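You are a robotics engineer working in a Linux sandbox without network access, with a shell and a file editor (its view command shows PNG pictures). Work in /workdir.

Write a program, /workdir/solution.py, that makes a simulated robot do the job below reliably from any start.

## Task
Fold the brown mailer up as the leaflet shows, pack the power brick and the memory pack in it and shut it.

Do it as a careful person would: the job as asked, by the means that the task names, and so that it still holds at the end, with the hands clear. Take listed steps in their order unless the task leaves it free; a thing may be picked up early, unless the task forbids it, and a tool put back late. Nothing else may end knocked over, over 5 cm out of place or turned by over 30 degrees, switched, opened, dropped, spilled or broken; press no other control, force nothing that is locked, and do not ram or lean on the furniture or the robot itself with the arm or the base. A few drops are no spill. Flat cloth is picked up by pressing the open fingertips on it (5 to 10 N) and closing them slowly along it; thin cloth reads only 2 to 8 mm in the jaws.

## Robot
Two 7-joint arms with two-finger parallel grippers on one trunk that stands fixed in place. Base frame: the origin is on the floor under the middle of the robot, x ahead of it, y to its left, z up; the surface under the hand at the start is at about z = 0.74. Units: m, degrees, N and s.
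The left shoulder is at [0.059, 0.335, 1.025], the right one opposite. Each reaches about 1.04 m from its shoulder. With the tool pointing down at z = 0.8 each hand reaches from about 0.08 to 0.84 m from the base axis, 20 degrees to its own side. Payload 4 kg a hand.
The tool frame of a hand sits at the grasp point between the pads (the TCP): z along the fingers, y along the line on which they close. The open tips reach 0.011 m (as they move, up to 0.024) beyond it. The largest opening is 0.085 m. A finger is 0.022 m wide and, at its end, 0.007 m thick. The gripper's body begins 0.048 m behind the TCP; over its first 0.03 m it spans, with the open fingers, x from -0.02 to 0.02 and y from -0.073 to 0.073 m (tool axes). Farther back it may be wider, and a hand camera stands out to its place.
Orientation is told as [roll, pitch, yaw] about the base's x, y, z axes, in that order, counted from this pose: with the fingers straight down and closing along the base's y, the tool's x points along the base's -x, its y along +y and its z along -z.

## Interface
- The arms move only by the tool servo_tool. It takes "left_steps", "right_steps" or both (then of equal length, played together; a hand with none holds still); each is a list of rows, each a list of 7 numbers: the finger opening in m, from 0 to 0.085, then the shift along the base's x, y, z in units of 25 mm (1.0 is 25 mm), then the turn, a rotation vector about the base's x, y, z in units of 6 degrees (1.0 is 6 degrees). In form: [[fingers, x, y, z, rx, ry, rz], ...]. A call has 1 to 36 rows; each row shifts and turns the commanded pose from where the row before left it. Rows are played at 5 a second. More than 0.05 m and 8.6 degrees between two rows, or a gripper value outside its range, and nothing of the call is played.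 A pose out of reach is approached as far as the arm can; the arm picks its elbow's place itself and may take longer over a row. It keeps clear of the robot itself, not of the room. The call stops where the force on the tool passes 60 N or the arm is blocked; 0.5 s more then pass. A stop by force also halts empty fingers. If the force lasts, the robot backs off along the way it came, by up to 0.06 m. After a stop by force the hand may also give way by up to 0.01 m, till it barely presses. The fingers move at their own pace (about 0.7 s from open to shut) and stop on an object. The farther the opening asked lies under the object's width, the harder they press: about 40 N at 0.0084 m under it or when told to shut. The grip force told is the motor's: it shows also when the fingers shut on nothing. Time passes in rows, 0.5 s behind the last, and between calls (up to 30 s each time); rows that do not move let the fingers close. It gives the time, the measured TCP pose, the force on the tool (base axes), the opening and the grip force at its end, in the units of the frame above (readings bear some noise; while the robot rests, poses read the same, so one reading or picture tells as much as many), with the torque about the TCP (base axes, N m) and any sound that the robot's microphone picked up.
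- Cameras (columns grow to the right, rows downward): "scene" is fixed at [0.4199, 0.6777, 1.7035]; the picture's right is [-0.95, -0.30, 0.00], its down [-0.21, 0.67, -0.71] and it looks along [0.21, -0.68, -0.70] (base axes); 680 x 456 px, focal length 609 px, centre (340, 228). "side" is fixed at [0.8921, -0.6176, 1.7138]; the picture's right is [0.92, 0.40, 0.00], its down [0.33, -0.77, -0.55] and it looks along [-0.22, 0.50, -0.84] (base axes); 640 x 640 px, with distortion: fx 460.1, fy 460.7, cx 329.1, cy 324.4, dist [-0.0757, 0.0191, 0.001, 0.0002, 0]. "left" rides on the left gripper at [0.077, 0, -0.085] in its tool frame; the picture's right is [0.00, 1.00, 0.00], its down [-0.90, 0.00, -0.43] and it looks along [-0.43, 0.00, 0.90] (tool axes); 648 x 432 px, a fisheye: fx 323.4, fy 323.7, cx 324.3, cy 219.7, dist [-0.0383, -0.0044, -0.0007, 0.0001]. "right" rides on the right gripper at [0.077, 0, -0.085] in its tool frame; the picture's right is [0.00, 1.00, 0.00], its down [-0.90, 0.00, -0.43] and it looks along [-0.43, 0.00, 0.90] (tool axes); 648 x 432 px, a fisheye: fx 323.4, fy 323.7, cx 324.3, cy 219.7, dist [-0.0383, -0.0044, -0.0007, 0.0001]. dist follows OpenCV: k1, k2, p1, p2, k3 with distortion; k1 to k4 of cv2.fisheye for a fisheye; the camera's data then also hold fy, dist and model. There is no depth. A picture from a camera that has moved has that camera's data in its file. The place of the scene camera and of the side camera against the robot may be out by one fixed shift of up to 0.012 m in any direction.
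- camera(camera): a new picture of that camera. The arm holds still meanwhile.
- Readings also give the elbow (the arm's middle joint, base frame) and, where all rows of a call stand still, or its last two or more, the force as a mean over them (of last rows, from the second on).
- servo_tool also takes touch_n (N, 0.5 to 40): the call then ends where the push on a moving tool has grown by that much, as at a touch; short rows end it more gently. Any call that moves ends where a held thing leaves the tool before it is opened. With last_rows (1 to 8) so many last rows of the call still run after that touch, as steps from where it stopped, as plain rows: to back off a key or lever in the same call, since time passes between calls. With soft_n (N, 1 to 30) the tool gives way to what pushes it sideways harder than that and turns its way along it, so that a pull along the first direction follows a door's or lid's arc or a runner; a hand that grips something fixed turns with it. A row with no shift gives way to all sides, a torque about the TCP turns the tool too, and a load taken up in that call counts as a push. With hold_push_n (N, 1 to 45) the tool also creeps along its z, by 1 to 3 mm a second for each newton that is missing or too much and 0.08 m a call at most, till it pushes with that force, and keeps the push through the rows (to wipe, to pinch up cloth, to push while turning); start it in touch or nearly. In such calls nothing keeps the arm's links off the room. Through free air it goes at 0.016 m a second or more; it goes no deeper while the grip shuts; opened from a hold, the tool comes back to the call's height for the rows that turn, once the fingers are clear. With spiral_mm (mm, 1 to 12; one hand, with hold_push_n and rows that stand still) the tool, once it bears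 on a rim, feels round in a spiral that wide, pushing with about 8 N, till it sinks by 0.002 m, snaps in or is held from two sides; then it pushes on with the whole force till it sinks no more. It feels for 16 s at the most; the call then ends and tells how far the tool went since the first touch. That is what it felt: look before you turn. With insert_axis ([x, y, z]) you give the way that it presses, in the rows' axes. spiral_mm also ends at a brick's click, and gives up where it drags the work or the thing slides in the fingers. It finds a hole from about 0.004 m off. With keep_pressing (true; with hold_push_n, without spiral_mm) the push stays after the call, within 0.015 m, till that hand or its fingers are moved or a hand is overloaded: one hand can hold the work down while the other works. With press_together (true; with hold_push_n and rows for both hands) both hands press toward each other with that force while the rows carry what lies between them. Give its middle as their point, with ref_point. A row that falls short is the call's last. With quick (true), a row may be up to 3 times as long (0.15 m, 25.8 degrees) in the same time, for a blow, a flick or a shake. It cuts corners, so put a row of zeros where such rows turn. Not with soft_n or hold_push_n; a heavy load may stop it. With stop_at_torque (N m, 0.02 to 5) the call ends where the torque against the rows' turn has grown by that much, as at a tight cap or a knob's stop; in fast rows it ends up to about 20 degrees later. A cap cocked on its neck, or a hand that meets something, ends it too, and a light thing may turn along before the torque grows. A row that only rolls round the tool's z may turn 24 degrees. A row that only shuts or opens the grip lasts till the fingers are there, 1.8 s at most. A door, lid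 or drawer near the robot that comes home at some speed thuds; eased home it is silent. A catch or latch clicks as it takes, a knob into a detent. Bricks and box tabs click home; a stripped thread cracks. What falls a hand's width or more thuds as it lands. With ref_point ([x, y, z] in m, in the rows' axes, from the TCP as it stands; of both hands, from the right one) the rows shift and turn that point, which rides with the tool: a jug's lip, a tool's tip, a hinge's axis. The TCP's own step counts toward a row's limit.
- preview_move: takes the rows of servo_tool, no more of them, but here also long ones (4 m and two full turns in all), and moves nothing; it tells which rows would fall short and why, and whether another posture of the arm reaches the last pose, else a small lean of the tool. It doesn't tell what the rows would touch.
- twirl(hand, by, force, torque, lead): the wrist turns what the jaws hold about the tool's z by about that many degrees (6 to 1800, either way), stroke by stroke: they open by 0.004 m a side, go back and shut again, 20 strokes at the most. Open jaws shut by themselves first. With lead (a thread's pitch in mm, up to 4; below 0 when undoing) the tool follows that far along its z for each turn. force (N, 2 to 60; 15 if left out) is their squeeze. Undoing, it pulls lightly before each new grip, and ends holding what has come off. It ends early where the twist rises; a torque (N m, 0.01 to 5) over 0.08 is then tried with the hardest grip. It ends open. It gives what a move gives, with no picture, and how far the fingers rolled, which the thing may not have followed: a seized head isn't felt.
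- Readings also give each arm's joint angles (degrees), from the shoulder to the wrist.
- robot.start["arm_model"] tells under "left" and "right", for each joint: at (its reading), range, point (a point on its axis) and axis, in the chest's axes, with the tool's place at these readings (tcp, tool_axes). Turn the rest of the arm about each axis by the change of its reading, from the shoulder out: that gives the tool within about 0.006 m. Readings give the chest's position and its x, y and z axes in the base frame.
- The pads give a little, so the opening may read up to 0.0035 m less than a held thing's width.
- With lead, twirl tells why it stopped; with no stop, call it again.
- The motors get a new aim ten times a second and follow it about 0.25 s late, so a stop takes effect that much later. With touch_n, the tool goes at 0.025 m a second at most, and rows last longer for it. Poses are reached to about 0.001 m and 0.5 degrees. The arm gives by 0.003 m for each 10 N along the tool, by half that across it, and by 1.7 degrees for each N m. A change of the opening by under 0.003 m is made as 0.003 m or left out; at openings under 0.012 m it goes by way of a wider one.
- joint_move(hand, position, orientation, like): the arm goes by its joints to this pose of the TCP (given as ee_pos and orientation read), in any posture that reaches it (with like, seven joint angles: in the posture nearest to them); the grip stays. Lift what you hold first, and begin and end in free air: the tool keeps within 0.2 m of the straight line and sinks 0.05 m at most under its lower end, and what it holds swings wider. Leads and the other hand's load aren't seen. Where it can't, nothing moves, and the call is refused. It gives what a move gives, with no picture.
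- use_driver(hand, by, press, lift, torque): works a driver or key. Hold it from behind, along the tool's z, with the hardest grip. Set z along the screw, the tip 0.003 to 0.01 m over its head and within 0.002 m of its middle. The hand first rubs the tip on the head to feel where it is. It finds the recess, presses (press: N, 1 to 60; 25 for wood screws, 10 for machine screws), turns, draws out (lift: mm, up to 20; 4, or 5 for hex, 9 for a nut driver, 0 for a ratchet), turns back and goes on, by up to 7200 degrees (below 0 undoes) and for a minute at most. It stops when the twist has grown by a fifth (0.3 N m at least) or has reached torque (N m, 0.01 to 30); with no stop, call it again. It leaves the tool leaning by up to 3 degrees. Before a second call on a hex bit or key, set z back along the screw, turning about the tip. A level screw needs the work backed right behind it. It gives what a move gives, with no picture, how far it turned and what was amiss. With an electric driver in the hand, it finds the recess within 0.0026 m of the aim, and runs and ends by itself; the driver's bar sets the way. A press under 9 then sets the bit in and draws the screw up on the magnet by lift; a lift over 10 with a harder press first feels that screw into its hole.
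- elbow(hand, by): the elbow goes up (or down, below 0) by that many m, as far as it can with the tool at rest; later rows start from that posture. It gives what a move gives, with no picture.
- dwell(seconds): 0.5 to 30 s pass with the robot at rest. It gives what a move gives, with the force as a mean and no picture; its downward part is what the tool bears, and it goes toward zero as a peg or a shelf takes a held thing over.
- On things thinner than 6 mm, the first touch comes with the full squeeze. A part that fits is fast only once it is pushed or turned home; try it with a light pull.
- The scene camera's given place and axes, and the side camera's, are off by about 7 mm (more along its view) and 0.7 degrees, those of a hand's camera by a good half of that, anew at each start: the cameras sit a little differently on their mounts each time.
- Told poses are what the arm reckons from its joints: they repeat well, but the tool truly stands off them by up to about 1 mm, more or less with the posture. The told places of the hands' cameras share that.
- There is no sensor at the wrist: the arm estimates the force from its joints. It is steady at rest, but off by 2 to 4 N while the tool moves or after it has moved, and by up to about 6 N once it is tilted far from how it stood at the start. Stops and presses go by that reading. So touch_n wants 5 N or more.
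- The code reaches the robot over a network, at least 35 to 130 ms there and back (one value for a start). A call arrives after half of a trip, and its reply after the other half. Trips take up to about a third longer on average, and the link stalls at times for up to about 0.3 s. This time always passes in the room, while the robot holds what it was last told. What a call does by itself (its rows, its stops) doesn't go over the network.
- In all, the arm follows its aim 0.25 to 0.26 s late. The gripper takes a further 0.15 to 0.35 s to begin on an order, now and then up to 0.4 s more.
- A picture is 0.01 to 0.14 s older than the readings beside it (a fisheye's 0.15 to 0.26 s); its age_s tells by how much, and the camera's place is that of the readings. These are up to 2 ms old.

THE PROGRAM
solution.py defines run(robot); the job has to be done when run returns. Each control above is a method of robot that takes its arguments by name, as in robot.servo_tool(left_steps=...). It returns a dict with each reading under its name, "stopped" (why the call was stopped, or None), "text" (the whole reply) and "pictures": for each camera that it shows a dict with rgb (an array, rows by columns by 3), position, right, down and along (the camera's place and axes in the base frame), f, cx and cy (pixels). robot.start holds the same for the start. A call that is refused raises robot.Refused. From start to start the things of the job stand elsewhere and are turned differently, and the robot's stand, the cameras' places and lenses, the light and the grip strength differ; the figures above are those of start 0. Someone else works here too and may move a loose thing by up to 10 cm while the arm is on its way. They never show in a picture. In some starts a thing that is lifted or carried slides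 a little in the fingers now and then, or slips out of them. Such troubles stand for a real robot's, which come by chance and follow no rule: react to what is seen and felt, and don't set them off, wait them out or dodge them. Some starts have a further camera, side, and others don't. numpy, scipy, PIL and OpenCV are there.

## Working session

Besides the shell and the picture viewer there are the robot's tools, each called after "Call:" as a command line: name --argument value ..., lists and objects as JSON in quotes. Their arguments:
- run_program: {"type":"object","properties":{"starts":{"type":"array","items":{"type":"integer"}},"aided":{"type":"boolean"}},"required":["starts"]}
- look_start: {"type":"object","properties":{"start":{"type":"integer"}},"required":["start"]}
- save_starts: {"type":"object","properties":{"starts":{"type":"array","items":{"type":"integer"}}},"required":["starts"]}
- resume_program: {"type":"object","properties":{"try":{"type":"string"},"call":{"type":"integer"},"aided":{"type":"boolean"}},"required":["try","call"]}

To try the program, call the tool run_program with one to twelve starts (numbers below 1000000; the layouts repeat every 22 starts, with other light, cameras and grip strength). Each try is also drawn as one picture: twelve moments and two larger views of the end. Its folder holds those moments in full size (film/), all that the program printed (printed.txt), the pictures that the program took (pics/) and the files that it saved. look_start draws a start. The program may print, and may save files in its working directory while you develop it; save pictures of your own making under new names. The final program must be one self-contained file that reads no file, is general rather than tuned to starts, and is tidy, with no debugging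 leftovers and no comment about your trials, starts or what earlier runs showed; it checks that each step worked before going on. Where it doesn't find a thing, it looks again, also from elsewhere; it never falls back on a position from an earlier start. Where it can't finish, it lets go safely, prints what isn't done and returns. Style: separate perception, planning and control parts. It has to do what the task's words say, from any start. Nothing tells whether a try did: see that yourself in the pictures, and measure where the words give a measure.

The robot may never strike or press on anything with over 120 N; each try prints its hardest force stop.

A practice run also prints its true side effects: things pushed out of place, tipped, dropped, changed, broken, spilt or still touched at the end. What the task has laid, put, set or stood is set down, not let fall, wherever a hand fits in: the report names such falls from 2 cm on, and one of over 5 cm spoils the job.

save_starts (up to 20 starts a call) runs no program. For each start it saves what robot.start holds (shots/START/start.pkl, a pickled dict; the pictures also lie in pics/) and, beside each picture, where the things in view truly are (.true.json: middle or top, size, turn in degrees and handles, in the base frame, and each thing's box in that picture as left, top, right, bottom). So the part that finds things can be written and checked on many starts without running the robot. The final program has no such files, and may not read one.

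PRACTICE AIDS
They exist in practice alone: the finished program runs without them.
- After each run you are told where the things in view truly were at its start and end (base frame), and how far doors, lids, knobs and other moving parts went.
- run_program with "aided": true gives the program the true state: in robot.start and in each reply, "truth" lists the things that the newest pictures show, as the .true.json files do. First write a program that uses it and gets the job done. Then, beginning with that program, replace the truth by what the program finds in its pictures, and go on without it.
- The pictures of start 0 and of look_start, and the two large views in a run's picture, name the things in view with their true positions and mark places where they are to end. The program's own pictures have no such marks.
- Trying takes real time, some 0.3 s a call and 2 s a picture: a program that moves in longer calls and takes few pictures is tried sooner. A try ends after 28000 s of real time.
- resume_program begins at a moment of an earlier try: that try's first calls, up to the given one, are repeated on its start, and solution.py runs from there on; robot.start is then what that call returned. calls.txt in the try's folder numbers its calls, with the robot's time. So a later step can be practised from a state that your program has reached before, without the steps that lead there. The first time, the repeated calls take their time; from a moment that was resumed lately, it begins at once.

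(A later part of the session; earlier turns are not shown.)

```bash
cd /workdir && cp dev/solution_106.py solution.py && wc -l solution.py parts/*.py && diff parts/2_planning.py parts_bak_106/2_planning.py | head -300
```

```text
  2251 solution.py
   332 parts/0_geometry.py
   497 parts/1_perception.py
   762 parts/2_planning.py
   170 parts/3_items.py
   187 parts/4_control.py
   332 parts/5_job.py
  4531 total
550,571c550,557
< def behind_wall(angle, length):
<     """Where a finger backs a side wall; one that lies flatter than it bears with its far edge."""
<     slope = max(angle, 68)
<     return (103.3 + length * cos(angle) - 20 * cos(slope) + 1.4 * sin(angle),
<             1.4 + length * sin(angle) - 20 * sin(slope) - 1.4 * cos(angle))
< 
< 
< class Astride(NamedTuple):
<     """Poses of a hand that works on its side wall at `y`, slanting along it toward the front."""
< 
<     frame: Frame
<     hand: str
<     y: float = -8.0
<     slant: float = 0.0
< 
<     def jaws(self, x, z, opening, lean=0.0):
<         """The lower end of the inner finger's gripping edge at (x, z)."""
<         middle = (SIDE[self.hand] * (x + opening / 2 * cos(lean)), self.y,
<                   z - opening / 2 * sin(lean) + 11 * sin(self.slant))
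<         attitude = (rotation(self.frame.vector([self.slant, 0, 0]))
<                     @ self.frame.attitude(270, lean, outward(self.hand)))
<         return self.frame.tip(middle, attitude, opening)
---
> def plan_inner_wall(mailer, hand):
>     """Open jaws roll the inner wall over the ears and pinch it home; a press seats its tabs."""
>     frame, side, other = mailer.frame, SIDE[hand], OTHER[hand]
> 
>     def jaws(x, z, opening, lean=0.0):
>         """The inner finger's gripping edge at (x, z)."""
>         middle = (side * (x + opening / 2 * cos(lean)), -8, z - opening / 2 * sin(lean))
>         return frame.tip(middle, frame.attitude(270, lean, outward(hand)), opening)
573c559
<     def knuckling(self, x, z, lean):
---
>     def knuckling(x, z, lean):
575c561,567
<         return self.jaws(x + 7 * cos(lean), z - 7 * sin(lean), 56, lean)
---
>         return jaws(x + 7 * cos(lean), z - 7 * sin(lean), 56, lean)
> 
>     def behind_wall(angle, length):
>         """While the wall lies flatter than the finger, its far edge bears on the finger."""
>         slope = max(angle, 68)
>         return (103.3 + length * cos(angle) - 20 * cos(slope) + 1.4 * sin(angle),
>                 1.4 + length * sin(angle) - 20 * sin(slope) - 1.4 * cos(angle))
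577,578c569,570
<     def raising(self, angle):
<         return self.knuckling(*behind_wall(angle, 142), 22)
---
>     def raising(angle):
>         return knuckling(*behind_wall(angle, 142), 22)
580c572
<     def tipping(self, angle):
---
>     def tipping(angle):
582,584c574,576
<         return self.knuckling(103.3 - radius * sin(angle) + 1.4 * cos(angle),
<                               69.4 + radius * cos(angle) + 1.4 * sin(angle),
<                               np.interp(angle, (0, 75), (22, 6)))
---
>         return knuckling(103.3 - radius * sin(angle) + 1.4 * cos(angle),
>                          69.4 + radius * cos(angle) + 1.4 * sin(angle),
>                          np.interp(angle, (0, 75), (22, 6)))
586c578
<     def shoving(self, angle):
---
>     def shoving(angle):
589c581
<         return self.jaws(x - 85 * cos(22), z + 85 * sin(22), 85, 22)
---
>         return jaws(x - 85 * cos(22), z + 85 * sin(22), 85, 22)
591c583
<     def lowering(self, angle):
---
>     def lowering(angle):
596c588
<         return self.jaws(x, z, opening, np.interp(angle, (0, 50), (6, 0)))
---
>         return jaws(x, z, opening, np.interp(angle, (0, 50), (6, 0)))
598,599c590,591
<     def pinching(self, opening, z=13):
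<         return self.jaws(104.7 - max(opening, 10), z, max(opening, 10)).opened(opening)
---
>     def pinching(opening):
>         return jaws(104.7 - max(opening, 10), 13, max(opening, 10)).opened(opening)
601,608c593,594
<     def seating(self, z):
<         return self.frame.tip((97 * SIDE[self.hand], self.y, z), self.frame.attitude(270))
< 
< 
< def plan_first_roll(mailer, hand):
<     """Open jaws bend the flat wall over the ears and pinch it home."""
<     at, other = Astride(mailer.frame, hand), OTHER[hand]
<     leaning = min(mailer.angle("front"), mailer.angle("back")) < 85
---
>     def seating(z):
>         return frame.tip((97 * side, -8, z), frame.attitude(270))
615,659c601,630
<     def outside(pose, x, z):
<         return pose.shifted(mailer.frame.vector([x * SIDE[hand], 0, z]))
< 
<     start, clear = min(60, mailer.angle(f"{hand} outer") - 5), at.pinching(0).opened(76)
<     return [travel(hand, outside(at.raising(start), 30, 80), outside(at.raising(start), 15, 5)),
<             move(hand, *map(at.raising, np.linspace(start, 90, 6)),
<                  *map(at.tipping, range(15, 76, 15)), stride=12, settle=1),
<             move(hand, outside(at.tipping(75), 3, 0), settle=1),
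<             *([Release(other, 100), *plan_brace(mailer, other)] if leaning else []), *brace(-1),
<             move(hand, at.tipping(90), *map(at.lowering, (12, 24, 36)), stride=6, settle=1),
<             *brace(6), move(hand, *map(at.lowering, (48, 56, 62)), stride=6),
<             move(hand, at.lowering(68), stride=6, settle=1),
<             move(hand, *map(at.pinching, np.repeat((26, 21, 16, 11, 0), 2)), settle=3),
<             Squeeze(hand, 12), move(hand, clear, settle=5), move(hand, clear.backed(140))]
< 
< 
< def plan_second_roll(mailer, hand):
<     """A wall that has sprung out is driven home while it is still between the jaws.
< 
<     The slanting hand bears on the wall's top with its body; each pinch lets the tabs pass their
<     slots, till they drop in.
<     """
<     at, start = Astride(mailer.frame, hand, 12, 30), mailer.angle(f"{hand} outer") - 6
<     over, clear = at.shoving(start), at.pinching(14, 28).opened(60)
<     return [travel(hand, over.backed(110), over.backed(60), settle=3),
<             move(hand, *map(at.shoving, np.linspace(start, 90, 7)), stride=10, settle=1),
<             move(hand, at.jaws(53, 76, 56, 20), settle=3),
<             move(hand, *map(at.lowering, (12, 24, 36, 48, 56)), stride=6, settle=1),
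<             move(hand, at.pinching(28, 18), stride=5, settle=2),
<             *[move(hand, at.pinching(opening, z), stride=5, settle=4)
<               for z in (8, 4, 0, *[-5] * 8) for opening in (0, 13)],
<             move(hand, clear.opened(14), stride=6, settle=1), move(hand, clear, settle=4),
<             move(hand, clear.raised(130))]
< 
< 
< def plan_inner_wall(mailer, hand):
<     """The inner wall is rolled over the ears while the box is held; a press seats its tabs."""
<     at, other = Astride(mailer.frame, hand), OTHER[hand]
<     bent = mailer.angle(f"{hand} top") + mailer.angle(f"{hand} inner") >= 60
<     holding = mailer.frame.attitude(outward(other), 7)
<     return [*hold_down(mailer, other, 58 * SIDE[other], -8, holding), Look(hand),
<             *(plan_second_roll if bent else plan_first_roll)(mailer, hand),
<             travel(hand, at.seating(160), settle=4), travel(hand, at.seating(76)),
<             move(hand, at.seating(62), at.seating(56), stride=5, settle=3),
<             move(hand, at.seating(130)), Release(other, 130)]
---
>     outer = mailer.angle(f"{hand} outer")
>     leaning = min(mailer.angle("front"), mailer.angle("back")) < 85
>     holding = hold_down(mailer, other, -58 * side, -8, frame.attitude(outward(other), 7))
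>     if mailer.angle(f"{hand} top") + mailer.angle(f"{hand} inner") < 60:
>         start = min(60, outer - 5)
>         steps = [*holding, Look(hand),
>                  travel(hand, raising(start).shifted(frame.vector([30 * side, 0, 80])),
>                         raising(start).shifted(frame.vector([15 * side, 0, 5]))),
>                  move(hand, *map(raising, np.linspace(start, 90, 6)),
>                       *map(tipping, range(15, 76, 15)), stride=12, settle=1),
>                  move(hand, tipping(75).shifted(frame.vector([3 * side, 0, 0])), settle=1),
>                  *([Release(other, 100), *plan_brace(mailer, other)] if leaning else []),
>                  *brace(-1),
>                  move(hand, tipping(90), *map(lowering, (12, 24, 36)), stride=6, settle=1)]
>     else:
>         start = outer - 6
>         steps = [*(plan_brace(mailer, other) if leaning else [*holding, Look(hand)]), *brace(3),
>                  travel(hand, shoving(start).backed(110), shoving(start).backed(60), settle=3),
>                  move(hand, *map(shoving, np.linspace(start, 90, 7)), stride=10, settle=1),
>                  move(hand, jaws(53, 76, 56, 20), settle=3),
>                  move(hand, *map(lowering, (12, 24, 36)), stride=6, settle=1)]
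>     clear = pinching(0).opened(76)
>     return steps + [
>         *brace(6), move(hand, *map(lowering, (48, 56, 62)), stride=6),
>         move(hand, lowering(68), stride=6, settle=1),
>         move(hand, *[pinching(opening) for opening in np.repeat((26, 21, 16, 11, 0), 2)], settle=3),
>         Squeeze(hand, 12), move(hand, clear, settle=5), move(hand, clear.backed(140)),
>         travel(hand, seating(160), settle=4), travel(hand, seating(76)),
>         move(hand, seating(62), seating(56), stride=5, settle=3), move(hand, seating(130)),
>         Release(other, 130)]
```

```bash
cd /workdir && cat dev/esab.py && cat dev/exp.sh && cat dev/build.py && cat dev/e166g.py && cat dev/ecommon.py && ls runs | tail -30
```

```text
_plan_inner_wall, _dev_run = plan_inner_wall, run
SPOILT = set()
def spoil(steps, mailer, hand, kind):
    at = Astride(mailer.frame, hand); other = OTHER[hand]
    def index(pose): return next(i for i, s in enumerate(steps) if isinstance(s, Move) and hand in s.paths and np.allclose(s.paths[hand][-1].point, pose.point) and abs(s.paths[hand][-1].opening - pose.opening) < 1e-6)
    def leave(pose): return [move(hand, pose.opened(76), settle=4), move(hand, pose.opened(76).backed(150)), Release(other, 130)]
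    i36 = index(at.lowering(36)); i68 = index(at.lowering(68)); iseat = index(at.seating(160))
    if kind == 'nobrace':
        i = next(i for i, s in enumerate(steps) if isinstance(s, Look))
        return steps[:i + 4] + [steps[i36], move(hand, at.lowering(48), stride=6, settle=1)] + leave(at.lowering(48))
    if kind == 'early': return steps[:i36 + 1] + leave(at.lowering(36))
    if kind == 'late': return steps[:i68] + leave(at.lowering(62))
    if kind == 'weak': return steps[:i36 + 1] + [s for s in steps[i36 + 1:] if not (isinstance(s, Move) and other in s.paths)]
    if kind == 'unseated': return steps[:iseat] + [Release(other, 130)]
KINDS = [('nobrace', 'late'), ('weak', 'early'), ('early', 'unseated'), ('unseated', 'late'), ('weak', 'late'), ('late', 'unseated')]
def plan_inner_wall(mailer, hand):
    steps = _plan_inner_wall(mailer, hand)
    if hand in SPOILT: return steps
    return spoil(steps, mailer, hand, KINDS[NUMBER % 6][hand == 'left'])
NUMBER = int(re.search(r'start(\d+)', os.getcwd()).group(1)) if '/runs/' in os.getcwd() else 0
_work = Job.work_on_mailer
def work(self, plan, *a, **k):
    _work(self, plan, *a, **k)
    if getattr(plan, 'func', None) is plan_inner_wall:
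        hand = plan.keywords['hand']; log('ROLLED', hand, 'again' if hand in SPOILT else KINDS[NUMBER % 6][hand == 'left'], 'clicks', self.arms.clicks); SPOILT.add(hand)
Job.work_on_mailer = work
#!/bin/bash
# exp.sh : dev build with the run function from stdin
cd /workdir; python dev/build.py dev ${1:-2} 0 9
cat >> solution.py <<'F'

def setup(robot, run, n):
    """A job in the state of find number n of that run."""
    spy = Spy(robot); job = logged(Job(spy)); job.eyes = TruthEyes(); job.eyes.spy = spy; job.eyes.layout = layout_of_run()
    f = [f for f in map(json.loads, open(f'/workdir/runs/{run}/finds.jsonl')) if f['n'] <= n][-1]
    job.mailer = Mailer(Frame(*f['frame']), f['angles']); job.eyes.mounts = {h: np.array(v) for h, v in f['mounts'].items()}
    import sys; sys.path.insert(0, '/workdir/dev'); import cam, glob
    for h in HANDS: job.eyes.view(h, cam.load([p for p in sorted(glob.glob(f'/workdir/runs/{run}/pics/*_{h}.png')) if '/000_' not in p][0]))
    job.table = job.eyes.find_table(None, None); job.arms.wall = job.table.right
    return spy, job
def setup2(robot, run):
    """A job that has the survey of an unaided run and starts from the true mailer."""
    spy = Spy(robot); job = logged(Job(spy)); job.eyes = TruthEyes(); job.eyes.spy = spy; job.eyes.layout = layout_of_run()
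    import sys; sys.path.insert(0, '/workdir/dev'); import cam, glob
    files = [p for p in sorted(glob.glob(f'/workdir/runs/{run}/pics/*.png')) if '/000_' not in p][:10]
    views = [job.eyes.view(p[:-4].split('_')[-1], cam.load(p)) for p in files]
    blank = Eyes.calibrate(job.eyes, views, job.eyes.find_blank(views[:4]))
    job.table = Eyes.find_table(job.eyes, views, blank); job.arms.wall = job.table.right
    return spy, job
def true_mailer(spy):
    for c in ('scene', 'left', 'right'): spy.camera(camera=c)
    return spy.mailer()
def snap(spy, *cams):
    for c in cams: spy.camera(camera=c)
    log('   SNAP', fmt(spy.mailer()))
F
cat >> solution.py
import sys,glob
# build.py final | dev [truth 0/1] [first] [last]
src=''.join(open(f).read() for f in sorted(glob.glob('/workdir/parts/*.py')))
a=sys.argv[1:]
if a[0]!='final':
    t,f,l=(list(map(int,a[1:]))+[1,0,9][len(a)-1:])
    src+=f'\nTRUTH,FIRST,LAST={t},{f},{l}\n'+open('/workdir/dev/tail.py').read()
open('/workdir/solution.py' if a[0] in('final','dev') else f'/workdir/dev/{a[0]}.py','w').write(src)
def seen_before(run, name):
    _, looks = pickle.load(open(f'/workdir/dev/chain_{run}.pkl', 'rb'))
    u, f, a, _ = [l for l in looks if l[0][-1] == name][0]
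    return Mailer(Frame(*f), a)
def roll(job, spy, steps):
    for hand, (posture, _) in job.postures_for(steps).items():
        if posture is not None: job.arms.take_posture(hand, posture)
    for i, step in enumerate(steps):
        if isinstance(step, Look): spy.camera(camera='right'); continue
        job.arms.play(step)
def run(robot):
    spy, job = setup2(robot, '106_start166')
    job.mailer = seen_before('106_start166', '370_right')
    log('true', fmt(true_mailer(spy))); log('seen', fmt(job.mailer))
    roll(job, spy, plan_inner_wall(job.mailer, 'right'))
    log('end', fmt(true_mailer(spy)))
def seen_before(run, name):
    _, looks = pickle.load(open(f'/workdir/dev/chain_{run}.pkl', 'rb'))
    u, f, a, _ = [l for l in looks if l[0][-1] == name][0]
    return Mailer(Frame(*f), a)
def roll(job, spy, steps):
    for hand, (posture, _) in job.postures_for(steps).items():
        if posture is not None: job.arms.take_posture(hand, posture)
    for i, step in enumerate(steps):
        if isinstance(step, Look): spy.camera(camera='right'); continue
        job.arms.play(step)
106_start167
106_start168
106_start169
106_start170
106_start171
107_start166
108_start166
109_start166
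110_start166
111_start166
112_start166
113_start166
114_start166
115_start166
116_start166
117_start166
118_start166
119_start166
120_start166
121_start166
122_start166
123_start166
124_start24
124_start25
124_start26
124_start27
124_start34
124_start35
124_start36
124_start37
```

```bash
cd /workdir && for s in 24 35 36 37; do echo "== $s"; grep -n -E "ROLLED|stopp|Stopp|force" runs/124_start$s/log.txt | head -24 | cut -c1-200; done; sed -n 1,332p parts/5_job.py
```

```text
== 24
238:ROLLED right nobrace clicks 0
275:   ! stopped in row 7 (right hand): the held thing left the tool; the commanded pose is now the measured one
280:   ! stopped in row 4 (right hand): the held thing left the tool; the commanded pose is now the measured one
293:ROLLED right again clicks 0
331:   ! stopped in row 3 (left hand): the force on the tool passed its limit at 60 N (the readings are from after the stop); the commanded pose is now the measured one
332:>>> Trying again: stopped in row 3 (left hand): the force on the tool passed its limit at 60 N (the readings are from after the stop); the commanded pose is now the measured one
341:ROLLED right again clicks 0
380:   ! stopped in row 3 (right hand): the held thing left the tool; the commanded pose is now the measured one
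393:ROLLED right again clicks 0
429:   ! stopped in row 7 (right hand): the held thing left the tool; the commanded pose is now the measured one
434:   ! stopped in row 3 (right hand): the held thing left the tool; the commanded pose is now the measured one
447:ROLLED right again clicks 0
485:   ! stopped in row 3 (right hand): the held thing left the tool; the commanded pose is now the measured one
498:ROLLED right again clicks 0
== 35
238:   ! stopped in row 4 (left hand): the held thing left the tool; the commanded pose is now the measured one
248:   ! stopped in row 5 (left hand): the held thing left the tool; the commanded pose is now the measured one
261:ROLLED right late clicks 0
300:   ! stopped in row 3 (right hand): the held thing left the tool; the commanded pose is now the measured one
313:ROLLED right again clicks 0
351:   ! stopped in row 3 (left hand): the force on the tool passed its limit at 60 N (the readings are from after the stop); the commanded pose is now the measured one
352:>>> Trying again: stopped in row 3 (left hand): the force on the tool passed its limit at 60 N (the readings are from after the stop); the commanded pose is now the measured one
361:ROLLED right again clicks 0
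400:   ! stopped in row 4 (right hand): the held thing left the tool; the commanded pose is now the measured one
413:ROLLED right again clicks 0
451:   ! stopped in row 4 (right hand): the held thing left the tool; the commanded pose is now the measured one
464:ROLLED right again clicks 0
503:   ! stopped in row 4 (left hand): the force on the tool passed its limit at 60 N (the readings are from after the stop); the commanded pose is now the measured one
504:>>> Trying again: stopped in row 4 (left hand): the force on the tool passed its limit at 60 N (the readings are from after the stop); the commanded pose is now the measured one
513:ROLLED right again clicks 0
== 36
240:ROLLED right nobrace clicks 0
279:   ! stopped in row 4 (left hand): the force on the tool passed its limit at 60 N (the readings are from after the stop); the commanded pose is now the measured one
280:>>> Trying again: stopped in row 4 (left hand): the force on the tool passed its limit at 60 N (the readings are from after the stop); the commanded pose is now the measured one
289:ROLLED right again clicks 0
327:   ! stopped in row 3 (right hand): the held thing left the tool; the commanded pose is now the measured one
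340:ROLLED right again clicks 0
378:   ! stopped in row 3 (right hand): the held thing left the tool; the commanded pose is now the measured one
391:ROLLED right again clicks 0
430:   ! stopped in row 3 (right hand): the held thing left the tool; the commanded pose is now the measured one
443:ROLLED right again clicks 0
481:   ! stopped in row 3 (right hand): the held thing left the tool; the commanded pose is now the measured one
494:ROLLED right again clicks 0
== 37
267:   ! stopped in row 4 (left hand): the held thing left the tool; the commanded pose is now the measured one
277:   ! stopped in row 5 (left hand): the held thing left the tool; the commanded pose is now the measured one
295:ROLLED right weak clicks 0
345:ROLLED right again clicks 2
365:ROLLED left early clicks 2
404:   ! stopped in row 3 (left hand): the held thing left the tool; the commanded pose is now the measured one
417:ROLLED left again clicks 2
456:   ! stopped in row 3 (left hand): the held thing left the tool; the commanded pose is now the measured one
469:ROLLED left again clicks 2
507:   ! stopped in row 4 (left hand): the held thing left the tool; the commanded pose is now the measured one
520:ROLLED left again clicks 2
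570:   ! stopped in row 3 (left hand): the held thing left the tool; the commanded pose is now the measured one
583:ROLLED left again clicks 2
621:   ! stopped in row 4 (left hand): the held thing left the tool; the commanded pose is now the measured one
634:ROLLED left again clicks 2


# ======================================================================================
# The job
# ======================================================================================

TRIES = 3
PICKS = 16
WALLS = ("back", "front")


class Job:
    """The leaflet's steps in order; each is planned from a fresh look and checked afterward."""

    def __init__(self, robot):
        self.refused = robot.Refused
        self.arms, self.eyes = Arms(robot), Eyes()
        self.table, self.mailer, self.items, self.last_views = None, None, {}, []

    def stages(self):
        return [("finding the blank and the two things", self.survey),
                ("sliding the blank to the table's edge", self.slide_blank),
                ("raising the front wall", self.raise_front),
                ("raising the back wall", self.raise_back),
                ("folding the ears in", self.fold_ears),
                ("rolling the side walls over the ears", self.roll_side_walls),
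                ("packing the two things", self.pack),
                ("folding the lid's wings", self.fold_wings),
                ("shutting the lid", self.shut)]

    # ---- looking

    def watch_poses(self, nearer=0):
        x, y = middle_of(self.mailer) if self.mailer else (540, 20)
        return {hand: watch_pose(hand, (x - nearer, y)) for hand in HANDS}

    def rest(self, nearer=0):
        for hand, pose in self.watch_poses(nearer).items():
            self.arms.play(travel(hand, *way_out(hand, self.arms.aims[hand], self.mailer), pose,
                                  settle=2))

    def views(self, hands=HANDS):
        return [self.eyes.view(hand, self.arms.picture(hand)) for hand in hands]

    def views_from(self, hand, poses):
        """Pictures from each of the poses in turn."""
        for pose in poses:
            self.arms.play(travel(hand, pose, settle=2))
            yield from self.views([hand])

    def search(self, hand):
        views = list(self.views_from(hand, search_poses(hand)))
        self.rest()
        return views

    def survey(self):
        self.arms.play(Move({hand: [pose] for hand, pose in self.watch_poses().items()},
                            settle=2, travel=True))
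        for hand in HANDS:
            self.arms.take_posture(hand, USUAL_POSTURE)
        views = self.views()
        for hand in HANDS:
            views += self.views_from(hand, search_poses(hand))
        self.mailer = self.eyes.find_blank(views)
        if self.mailer is None:
            raise Trouble("the blank is not to be seen")
        for hand in HANDS:
            self.rest()
            views += self.views_from(hand, calibration_poses(hand, middle_of(self.mailer)))
        self.rest()
        self.mailer = self.eyes.calibrate(views, self.mailer)
        self.table = self.eyes.find_table(views, self.mailer)
        self.arms.wall = self.table.right
        self.last_views = views
        for item in ITEMS:
            self.find(item)

    def look(self, expected=None, nearer=0):
        """Find the mailer anew; `expected` holds the angles of panels that were worked on."""
        self.rest(nearer)
        self.last_views = self.views()
        seen = self.eyes.find_mailer(self.last_views, self.mailer, expected or {})
        if seen is None:
            views = self.last_views + [view for hand in HANDS for view in self.search(hand)]
            seen = self.eyes.find_mailer(views, self.mailer, expected or {})
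        if seen is None:
            raise Trouble("the mailer is not to be seen")
        self.mailer = seen

    def find(self, item):
        """Find an item in the last pictures, else in new ones from elsewhere."""
        views = list(self.last_views)
        seen = self.eyes.find_item(views, item, self.mailer)
        for hand in sorted(HANDS, key=lambda hand: item.frame is None or hand != hand_for(item)):
            if seen is None:
                views += self.search(hand)
                seen = self.eyes.find_item(views, item, self.mailer)
        if seen is None:
            raise Trouble(f"the {item.name} is not to be seen")
        self.items[item.name] = seen
        return seen

    # ---- acting

    def route_of(self, hand, steps):
        return route(steps, hand, self.arms.aims[hand], self.arms.heading(hand))

    def postures_for(self, steps):
        """For each hand, the posture to take first (or None) and the margin that it leaves."""
        return {hand: choose_posture(self.arms.models[hand], hand, self.arms.posture(hand),
                                     self.route_of(hand, steps), self.table) for hand in HANDS}

    def others(self, item):
        return [other for other in self.items.values() if other.name != item.name]

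    def feasible(self, steps, item):
        """Whether the arm can follow the steps, and the hand touches nothing but the item."""
        poses = self.route_of(hand_for(item), steps)
        return (room_for_hand(poses, self.mailer, self.others(item)) > 0
                and min(margin for _, margin in self.postures_for(steps).values()) > 15)

    def carry_out(self, plan, subject, look_again):
        """Play `plan(subject)`; at a Look the rest is planned anew from what is seen."""
        steps = plan(subject)
        try:
            for hand, (posture, _) in self.postures_for(steps).items():
                if posture is not None:
                    self.arms.take_posture(hand, posture)
            for index in range(len(steps)):
                if isinstance(steps[index], Look):
                    subject = look_again(steps[index], subject, self.views([steps[index].hand]))
                    steps = plan(subject)
                else:
                    self.arms.play(steps[index])
        except (Trouble, self.refused) as trouble:
            print(f"Trying again: {trouble}")
            self.arms.withdraw()

    def check_mailer(self, _, mailer, views):
        if not self.eyes.unmoved(views, mailer):
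            raise Trouble("the mailer has moved")
        return mailer

    def check_item(self, look, item, views):
        if look.held:
            slid = self.eyes.slide_in_hand(views[0], item, self.arms.measured(look.hand))
            if abs(slid) > 25:
                raise Trouble(f"the {item.name} is held too far from its middle")
            return item._replace(slid=slid)
        seen = self.eyes.find_item(views, item, self.mailer)
        if (seen is None or not seen.frame.near(item.frame, 30, 25)
                or hand_for(seen) != hand_for(item)):
            raise Trouble(f"the {item.name} has moved")
        return seen

    def work_on_mailer(self, plan, expected=None, goal=None):
        self.carry_out(plan, self.mailer, self.check_mailer)
        self.mailer = self.mailer.at(goal or self.mailer.frame)
        self.look(expected)

    def work_on_item(self, item, plans):
        """Carry out the first of the plans that is feasible; tell if there was one."""
        plan = next((plan for plan in plans if self.feasible(plan(item), item)), None)
        if plan:
            self.carry_out(plan, item, self.check_item)
            self.look()
            self.find(item)
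        return plan is not None

    def bring(self, goal, distance=25, turn=10):
        for _ in range(TRIES):
            if self.mailer.frame.near(goal, distance, turn):
                return
            self.work_on_mailer(partial(plan_carry, goal=goal), goal=goal)
        if not self.mailer.frame.near(goal, 2 * distance, 2 * turn):
            raise Trouble("the mailer could not be brought into place")

    def fold(self, plan, place, expected, least):
        """Repeat a fold until each panel in `least` stands at that angle or more."""
        for tries in range(TRIES + 1):
            if all(self.mailer.angle(panel) >= angle for panel, angle in least.items()):
                return
            if tries < TRIES:
                place()
                self.work_on_mailer(plan, expected)
        raise Trouble(f"the {' and the '.join(least)} did not stay folded")

    # ---- the stages

    def lay_aside(self, item, ground):
        others = [other.corners() for other in self.others(item)]
        place = parking_place(item, FreeRoom(ground + others), self.table)
        plans = [partial(plan_parking, place=place, heading=heading, lean=lean, flip=flip)
                 for lean in (0, 18, -18, 32, -32) for heading in (0, 180) for flip in (0, 180)]
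        plans += [partial(plan_drawing_near, lean=lean) for lean in (30, 42, 54)]
        if not self.work_on_item(item, plans):
            raise Trouble(f"the {item.name} is out of reach")

    def slide_blank(self):
        goal, strokes = overhang_frame(self.table), []
        for _ in range(2 * PICKS):
            arrived = overhangs(self.mailer.frame, self.table)
            if arrived or not strokes or not self.mailer.frame.near(strokes[0][1][0], 12, 4):
                strokes = [] if arrived else plan_slide(self.mailer.frame, goal, self.table)
            passed = [frame for _, frames in strokes for frame in frames]
            ground = folding_ground(passed, self.table)
            room = FreeRoom(ground)
            in_the_way = [item for item in self.items.values() if room.around(item) < 20]
            if in_the_way:
                self.lay_aside(in_the_way[0], ground)
            elif arrived:
                return
            else:
                nooks, frames = strokes.pop(0)
                self.work_on_mailer(partial(plan_stroke, nooks=nooks, frames=frames[1:]),
                                    goal=frames[-1])
                for name, item in self.items.items():
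                    seen = self.eyes.find_item(self.last_views, item, self.mailer)
                    self.items[name] = seen or item
        raise Trouble("the blank did not get to the table's edge")

    def raise_front(self):
        def place():
            if self.mailer.angle("front") <= HALF_RAISED:
                self.slide_blank()

        self.fold(plan_front_wall, place, {"front": 79}, {"front": 68})

    def raise_back(self):
        self.fold(plan_back_wall, partial(self.bring, sideways_frame(self.table), 20, 6),
                  {"back": 72}, {"back": 58})

    def bring_to_work(self):
        self.bring(work_frame(self.table))

    def bring_to_packing(self):
        """A lid that is part way down leaves no room to take hold of the front wall."""
        if self.mailer.angle("lid") < 25:
            self.bring(packing_frame(self.table), 30)

    def fold_ears(self):
        for hand in HANDS[::-1]:
            ears = [f"{hand} {wall} ear" for wall in WALLS]
            self.fold(partial(plan_ears, hand=hand), self.bring_to_work,
                      dict.fromkeys(ears, 86), dict.fromkeys(ears, EAR_SQUARE))

    def roll_side_walls(self):
        for hand in HANDS[::-1]:
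            self.fold(partial(plan_outer_wall, hand=hand), self.bring_to_work,
                      {f"{hand} outer": 45, "front": 78}, {f"{hand} outer": 30})
        for hand in HANDS[::-1]:
            self.roll_side_wall(hand)

    def roll_side_wall(self, hand):
        """A wall is home if it stands and both tabs have clicked, or if it keeps looking so."""
        wall = {f"{hand} outer": 90, f"{hand} top": 92, f"{hand} inner": 87}
        clicks, looks_home = self.arms.clicks, 0
        for _ in range(2 * TRIES):
            self.bring_to_work()
            self.work_on_mailer(partial(plan_inner_wall, hand=hand),
                                {**wall, "front": 90, "back": 90})
            off = max(abs(self.mailer.angle(panel) - angle) for panel, angle in wall.items())
            stands = self.mailer.angle(f"{hand} outer") > 80
            looks_home = looks_home + 1 if stands and off < 28 else 0
            if stands and self.arms.clicks >= clicks + 2 or looks_home == TRIES:
                self.mailer = self.mailer.folded(wall)
                return
        raise Trouble(f"the {hand} side wall did not stay folded")

    def make_room(self, item):
        """Move the box away from an item that lies too close to it, and lay the item aside."""
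        frame, gap = self.mailer.frame, self.mailer.frame.y - item.frame.y
        if abs(gap) < 230:
            self.bring(Frame(frame.x, frame.y + np.sign(gap) * min(200, 280 - abs(gap)), frame.yaw))
        self.lay_aside(self.find(item), packing_ground(self.table))

    def put_in(self, item, x):
        """An item that is lost on the way is taken up again; one that lies askew is laid anew."""
        seen_inside = 0
        for _ in range(PICKS):
            self.bring_to_packing()
            item = self.find(item)
            inside = in_box(item, self.mailer)
            seen_inside += inside
            if stowed(item, self.mailer) or seen_inside > TRIES:
                return item
            plans = [partial(plan_packing, mailer=self.mailer, x=x, heading=heading, lean=lean)
                     for lean in (18, 28) for heading in (0, 180)]
            if not self.work_on_item(item, plans) and not inside:
                self.make_room(item)
        raise Trouble(f"the {item.name} did not get into the box")

    def pack(self):
        self.bring(packing_frame(self.table), 18)
        memory = self.put_in(MEMORY, 16)
        for _ in range(TRIES):
            if self.mailer.frame.local(memory.corners())[:, 0].min() < 16:
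                self.work_on_mailer(partial(plan_nudge, memory, x=49))
                memory = self.find(memory)
        self.put_in(BRICK, -16)

    def fold_wings(self):
        for hand in HANDS[::-1]:
            self.fold(partial(plan_wing, hand=hand), self.bring_to_packing,
                      {f"{hand} wing": 91}, {f"{hand} wing": 84})

    def shut(self):
        """The lid is checked from the front, where a flap that was left outside would show."""
        self.fold(plan_flap, self.bring_to_packing, {"flap": 62}, {"flap": 45})
        for _ in range(TRIES + 1):
            self.bring_to_packing()
            self.carry_out(plan_lid, self.mailer, self.check_mailer)
            self.look({"lid": 90, "flap": 90}, nearer=90)
            if self.mailer.angle("lid") >= 86 and tucked_in(self.mailer):
                return
        raise Trouble("the lid did not stay shut")


def run(robot):
    """Do the stages in order; whatever stops one, the hands let go and move clear."""
    job = Job(robot)
    stages = job.stages()
    for index, (_, stage) in enumerate(stages):
        try:
            stage()
        except Exception as trouble:
            print(f"Stopped: {trouble}. Not done: {', '.join(name for name, _ in stages[index:])}.")
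            with suppress(Trouble, robot.Refused):
                job.arms.withdraw()
                job.rest()
            return
    print("The mailer is folded, packed and shut.")
```

```bash
cd /workdir && sed -n 495,665p parts/2_planning.py
```

```text
def plan_outer_wall(mailer, hand):
    """The other hand tips this side up, and a finger gets under it and raises it."""
    frame, side, other = mailer.frame, SIDE[hand], OTHER[hand]
    attitude = frame.attitude(outward(other), SCOOP_LEAN, outward(hand))
    pivot = 103 if mailer.angle(f"{other} outer") > 20 else 245

    def scoop(x, z):
        return frame.tip((side * x, 0, z), attitude, edge=11)

    def raising(angle):
        x, depth = scheduled([(7, 224, 26), (50, 215, 36)], angle)
        face = outer_face(f"{hand} inner", {f"{hand} outer": angle}, side * x, 0)
        return against(frame, attitude, *face, depth)

    tipped = wall_grip(mailer, other, lift=2, tilt=side * np.degrees(55 / (245 + pivot)),
                       pivot=pivot)
    return [*take_wall(mailer, other), move(other, tipped, turn=5),
            travel(hand, scoop(285, 120), scoop(275, 60)),
            move(hand, scoop(270, SCOOP_HEIGHT), scoop(224, SCOOP_HEIGHT), stride=20),
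            move(other, wall_grip(mailer, other), stride=10, turn=3),
            *leave_wall(mailer.folded({"front": 89}), other),
            *hold_down(mailer, other, 10 * side, -5, frame.attitude(outward(other), 8), above=120),
            move(hand, *map(raising, np.linspace(10, 92, 13)), stride=25), Wait(4),
            move(hand, *map(raising, np.linspace(92, 36, 7)), stride=30),
            move(hand, raising(36).backed(60)), Release(other, 130)]


def on_ears(mailer, hand, walls=(91, 91), inset=22, depth=11):
    """Two fingertips on the ears of one side, `inset` from front and back wall at these angles."""
    fore = on_panel("front", {"front": walls[0]}, 0, -126.4, inset)[1:]
    rear = on_panel("back", {"back": walls[1]}, 0, 126.4, inset)[1:]
    y, z = (rear + fore) / 2
    attitude = mailer.frame.attitude(outward(hand), bearing(rear - fore), 270)
    opening = min(85, np.linalg.norm(rear - fore) - 14)
    return mailer.frame.tip((101 * SIDE[hand], y - 1, z - depth), attitude, opening)


def plan_brace(mailer, hand):
    """Bear on the ears of one side and so draw front and back wall upright.

    The first pull eases the folds, so that the second can land on the ears' level parts.
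    """
    at = partial(on_ears, mailer, hand)

    def pull(start, inset):
        return [travel(hand, at(start, inset, -12), settle=4),
                move(hand, at(start, inset), stride=6, settle=2), Landed(hand),
                *[move(hand, at(walls, inset), settle=1)
                  for walls in np.linspace(start, (91, 91), 6)[1:]]]

    start = (mailer.angle("front"), mailer.angle("back"))
    return [travel(hand, at(start, 29, -50)), *pull(start, 29), Wait(5),
            move(hand, at(inset=29, depth=-15), stride=8), *pull((80, 80), 22)]


def behind_wall(angle, length):
    """Where a finger backs a side wall; one that lies flatter than it bears with its far edge."""
    slope = max(angle, 68)
    return (103.3 + length * cos(angle) - 20 * cos(slope) + 1.4 * sin(angle),
            1.4 + length * sin(angle) - 20 * sin(slope) - 1.4 * cos(angle))


class Astride(NamedTuple):
    """Poses of a hand that works on its side wall at `y`, slanting along it toward the front."""

    frame: Frame
    hand: str
    y: float = -8.0
    slant: float = 0.0

    def jaws(self, x, z, opening, lean=0.0):
        """The lower end of the inner finger's gripping edge at (x, z)."""
        middle = (SIDE[self.hand] * (x + opening / 2 * cos(lean)), self.y,
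                  z - opening / 2 * sin(lean) + 11 * sin(self.slant))
        attitude = (rotation(self.frame.vector([self.slant, 0, 0]))
                    @ self.frame.attitude(270, lean, outward(self.hand)))
        return self.frame.tip(middle, attitude, opening)

    def knuckling(self, x, z, lean):
        """The back of the inner finger at (x, z)."""
        return self.jaws(x + 7 * cos(lean), z - 7 * sin(lean), 56, lean)

    def raising(self, angle):
        return self.knuckling(*behind_wall(angle, 142), 22)

    def tipping(self, angle):
        radius = np.interp(angle, (0, 90), (52, 50))
        return self.knuckling(103.3 - radius * sin(angle) + 1.4 * cos(angle),
                              69.4 + radius * cos(angle) + 1.4 * sin(angle),
                              np.interp(angle, (0, 75), (22, 6)))

    def shoving(self, angle):
        """The outer finger raises a wall that is bent already, the bend between the jaws."""
        x, z = behind_wall(angle, 71)
        return self.jaws(x - 85 * cos(22), z + 85 * sin(22), 85, 22)

    def lowering(self, angle):
        radius = np.interp(angle, (12, 24, 36, 48, 56, 62, 68), (40, 41, 43, 46, 50, 55, 59))
        x = 96.4 - radius * cos(angle) - 1.4 * sin(angle)
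        z = 68.4 - radius * sin(angle) + 1.4 * cos(angle)
        opening = min(56, np.interp(angle, (0, 60), (114, 105.5)) - x)
        return self.jaws(x, z, opening, np.interp(angle, (0, 50), (6, 0)))

    def pinching(self, opening, z=13):
        return self.jaws(104.7 - max(opening, 10), z, max(opening, 10)).opened(opening)

    def seating(self, z):
        return self.frame.tip((97 * SIDE[self.hand], self.y, z), self.frame.attitude(270))


def plan_first_roll(mailer, hand):
    """Open jaws bend the flat wall over the ears and pinch it home."""
    at, other = Astride(mailer.frame, hand), OTHER[hand]
    leaning = min(mailer.angle("front"), mailer.angle("back")) < 85

    def brace(depth):
        """Front and back wall need play while the top of the side wall passes between them."""
        pose = on_ears(mailer, other, depth=depth)
        return [move(other, pose, stride=5, settle=2)] if leaning else []

    def outside(pose, x, z):
        return pose.shifted(mailer.frame.vector([x * SIDE[hand], 0, z]))

    start, clear = min(60, mailer.angle(f"{hand} outer") - 5), at.pinching(0).opened(76)
    return [travel(hand, outside(at.raising(start), 30, 80), outside(at.raising(start), 15, 5)),
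            move(hand, *map(at.raising, np.linspace(start, 90, 6)),
                 *map(at.tipping, range(15, 76, 15)), stride=12, settle=1),
            move(hand, outside(at.tipping(75), 3, 0), settle=1),
            *([Release(other, 100), *plan_brace(mailer, other)] if leaning else []), *brace(-1),
            move(hand, at.tipping(90), *map(at.lowering, (12, 24, 36)), stride=6, settle=1),
            *brace(6), move(hand, *map(at.lowering, (48, 56, 62)), stride=6),
            move(hand, at.lowering(68), stride=6, settle=1),
            move(hand, *map(at.pinching, np.repeat((26, 21, 16, 11, 0), 2)), settle=3),
            Squeeze(hand, 12), move(hand, clear, settle=5), move(hand, clear.backed(140))]


def plan_second_roll(mailer, hand):
    """A wall that has sprung out is driven home while it is still between the jaws.

    The slanting hand bears on the wall's top with its body; each pinch lets the tabs pass their
    slots, till they drop in.
    """
    at, start = Astride(mailer.frame, hand, 12, 30), mailer.angle(f"{hand} outer") - 6
    over, clear = at.shoving(start), at.pinching(14, 28).opened(60)
    return [travel(hand, over.backed(110), over.backed(60), settle=3),
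            move(hand, *map(at.shoving, np.linspace(start, 90, 7)), stride=10, settle=1),
            move(hand, at.jaws(53, 76, 56, 20), settle=3),
            move(hand, *map(at.lowering, (12, 24, 36, 48, 56)), stride=6, settle=1),
            move(hand, at.pinching(28, 18), stride=5, settle=2),
            *[move(hand, at.pinching(opening, z), stride=5, settle=4)
              for z in (8, 4, 0, *[-5] * 8) for opening in (0, 13)],
            move(hand, clear.opened(14), stride=6, settle=1), move(hand, clear, settle=4),
            move(hand, clear.raised(130))]


def plan_inner_wall(mailer, hand):
    """The inner wall is rolled over the ears while the box is held; a press seats its tabs."""
    at, other = Astride(mailer.frame, hand), OTHER[hand]
    bent = mailer.angle(f"{hand} top") + mailer.angle(f"{hand} inner") >= 60
    holding = mailer.frame.attitude(outward(other), 7)
    return [*hold_down(mailer, other, 58 * SIDE[other], -8, holding), Look(hand),
            *(plan_second_roll if bent else plan_first_roll)(mailer, hand),
            travel(hand, at.seating(160), settle=4), travel(hand, at.seating(76)),
            move(hand, at.seating(62), at.seating(56), stride=5, settle=3),
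            move(hand, at.seating(130)), Release(other, 130)]


# For each angle of the fold: the hand's heading, its lean, and which way it leans.
WING_ATTITUDES = [(0, 90, 35, 10), (45, 60, 35, -10), (90, 10, 35, -40), (130, -20, 38, -65),
                  (165, -20, 42, -80)]
```

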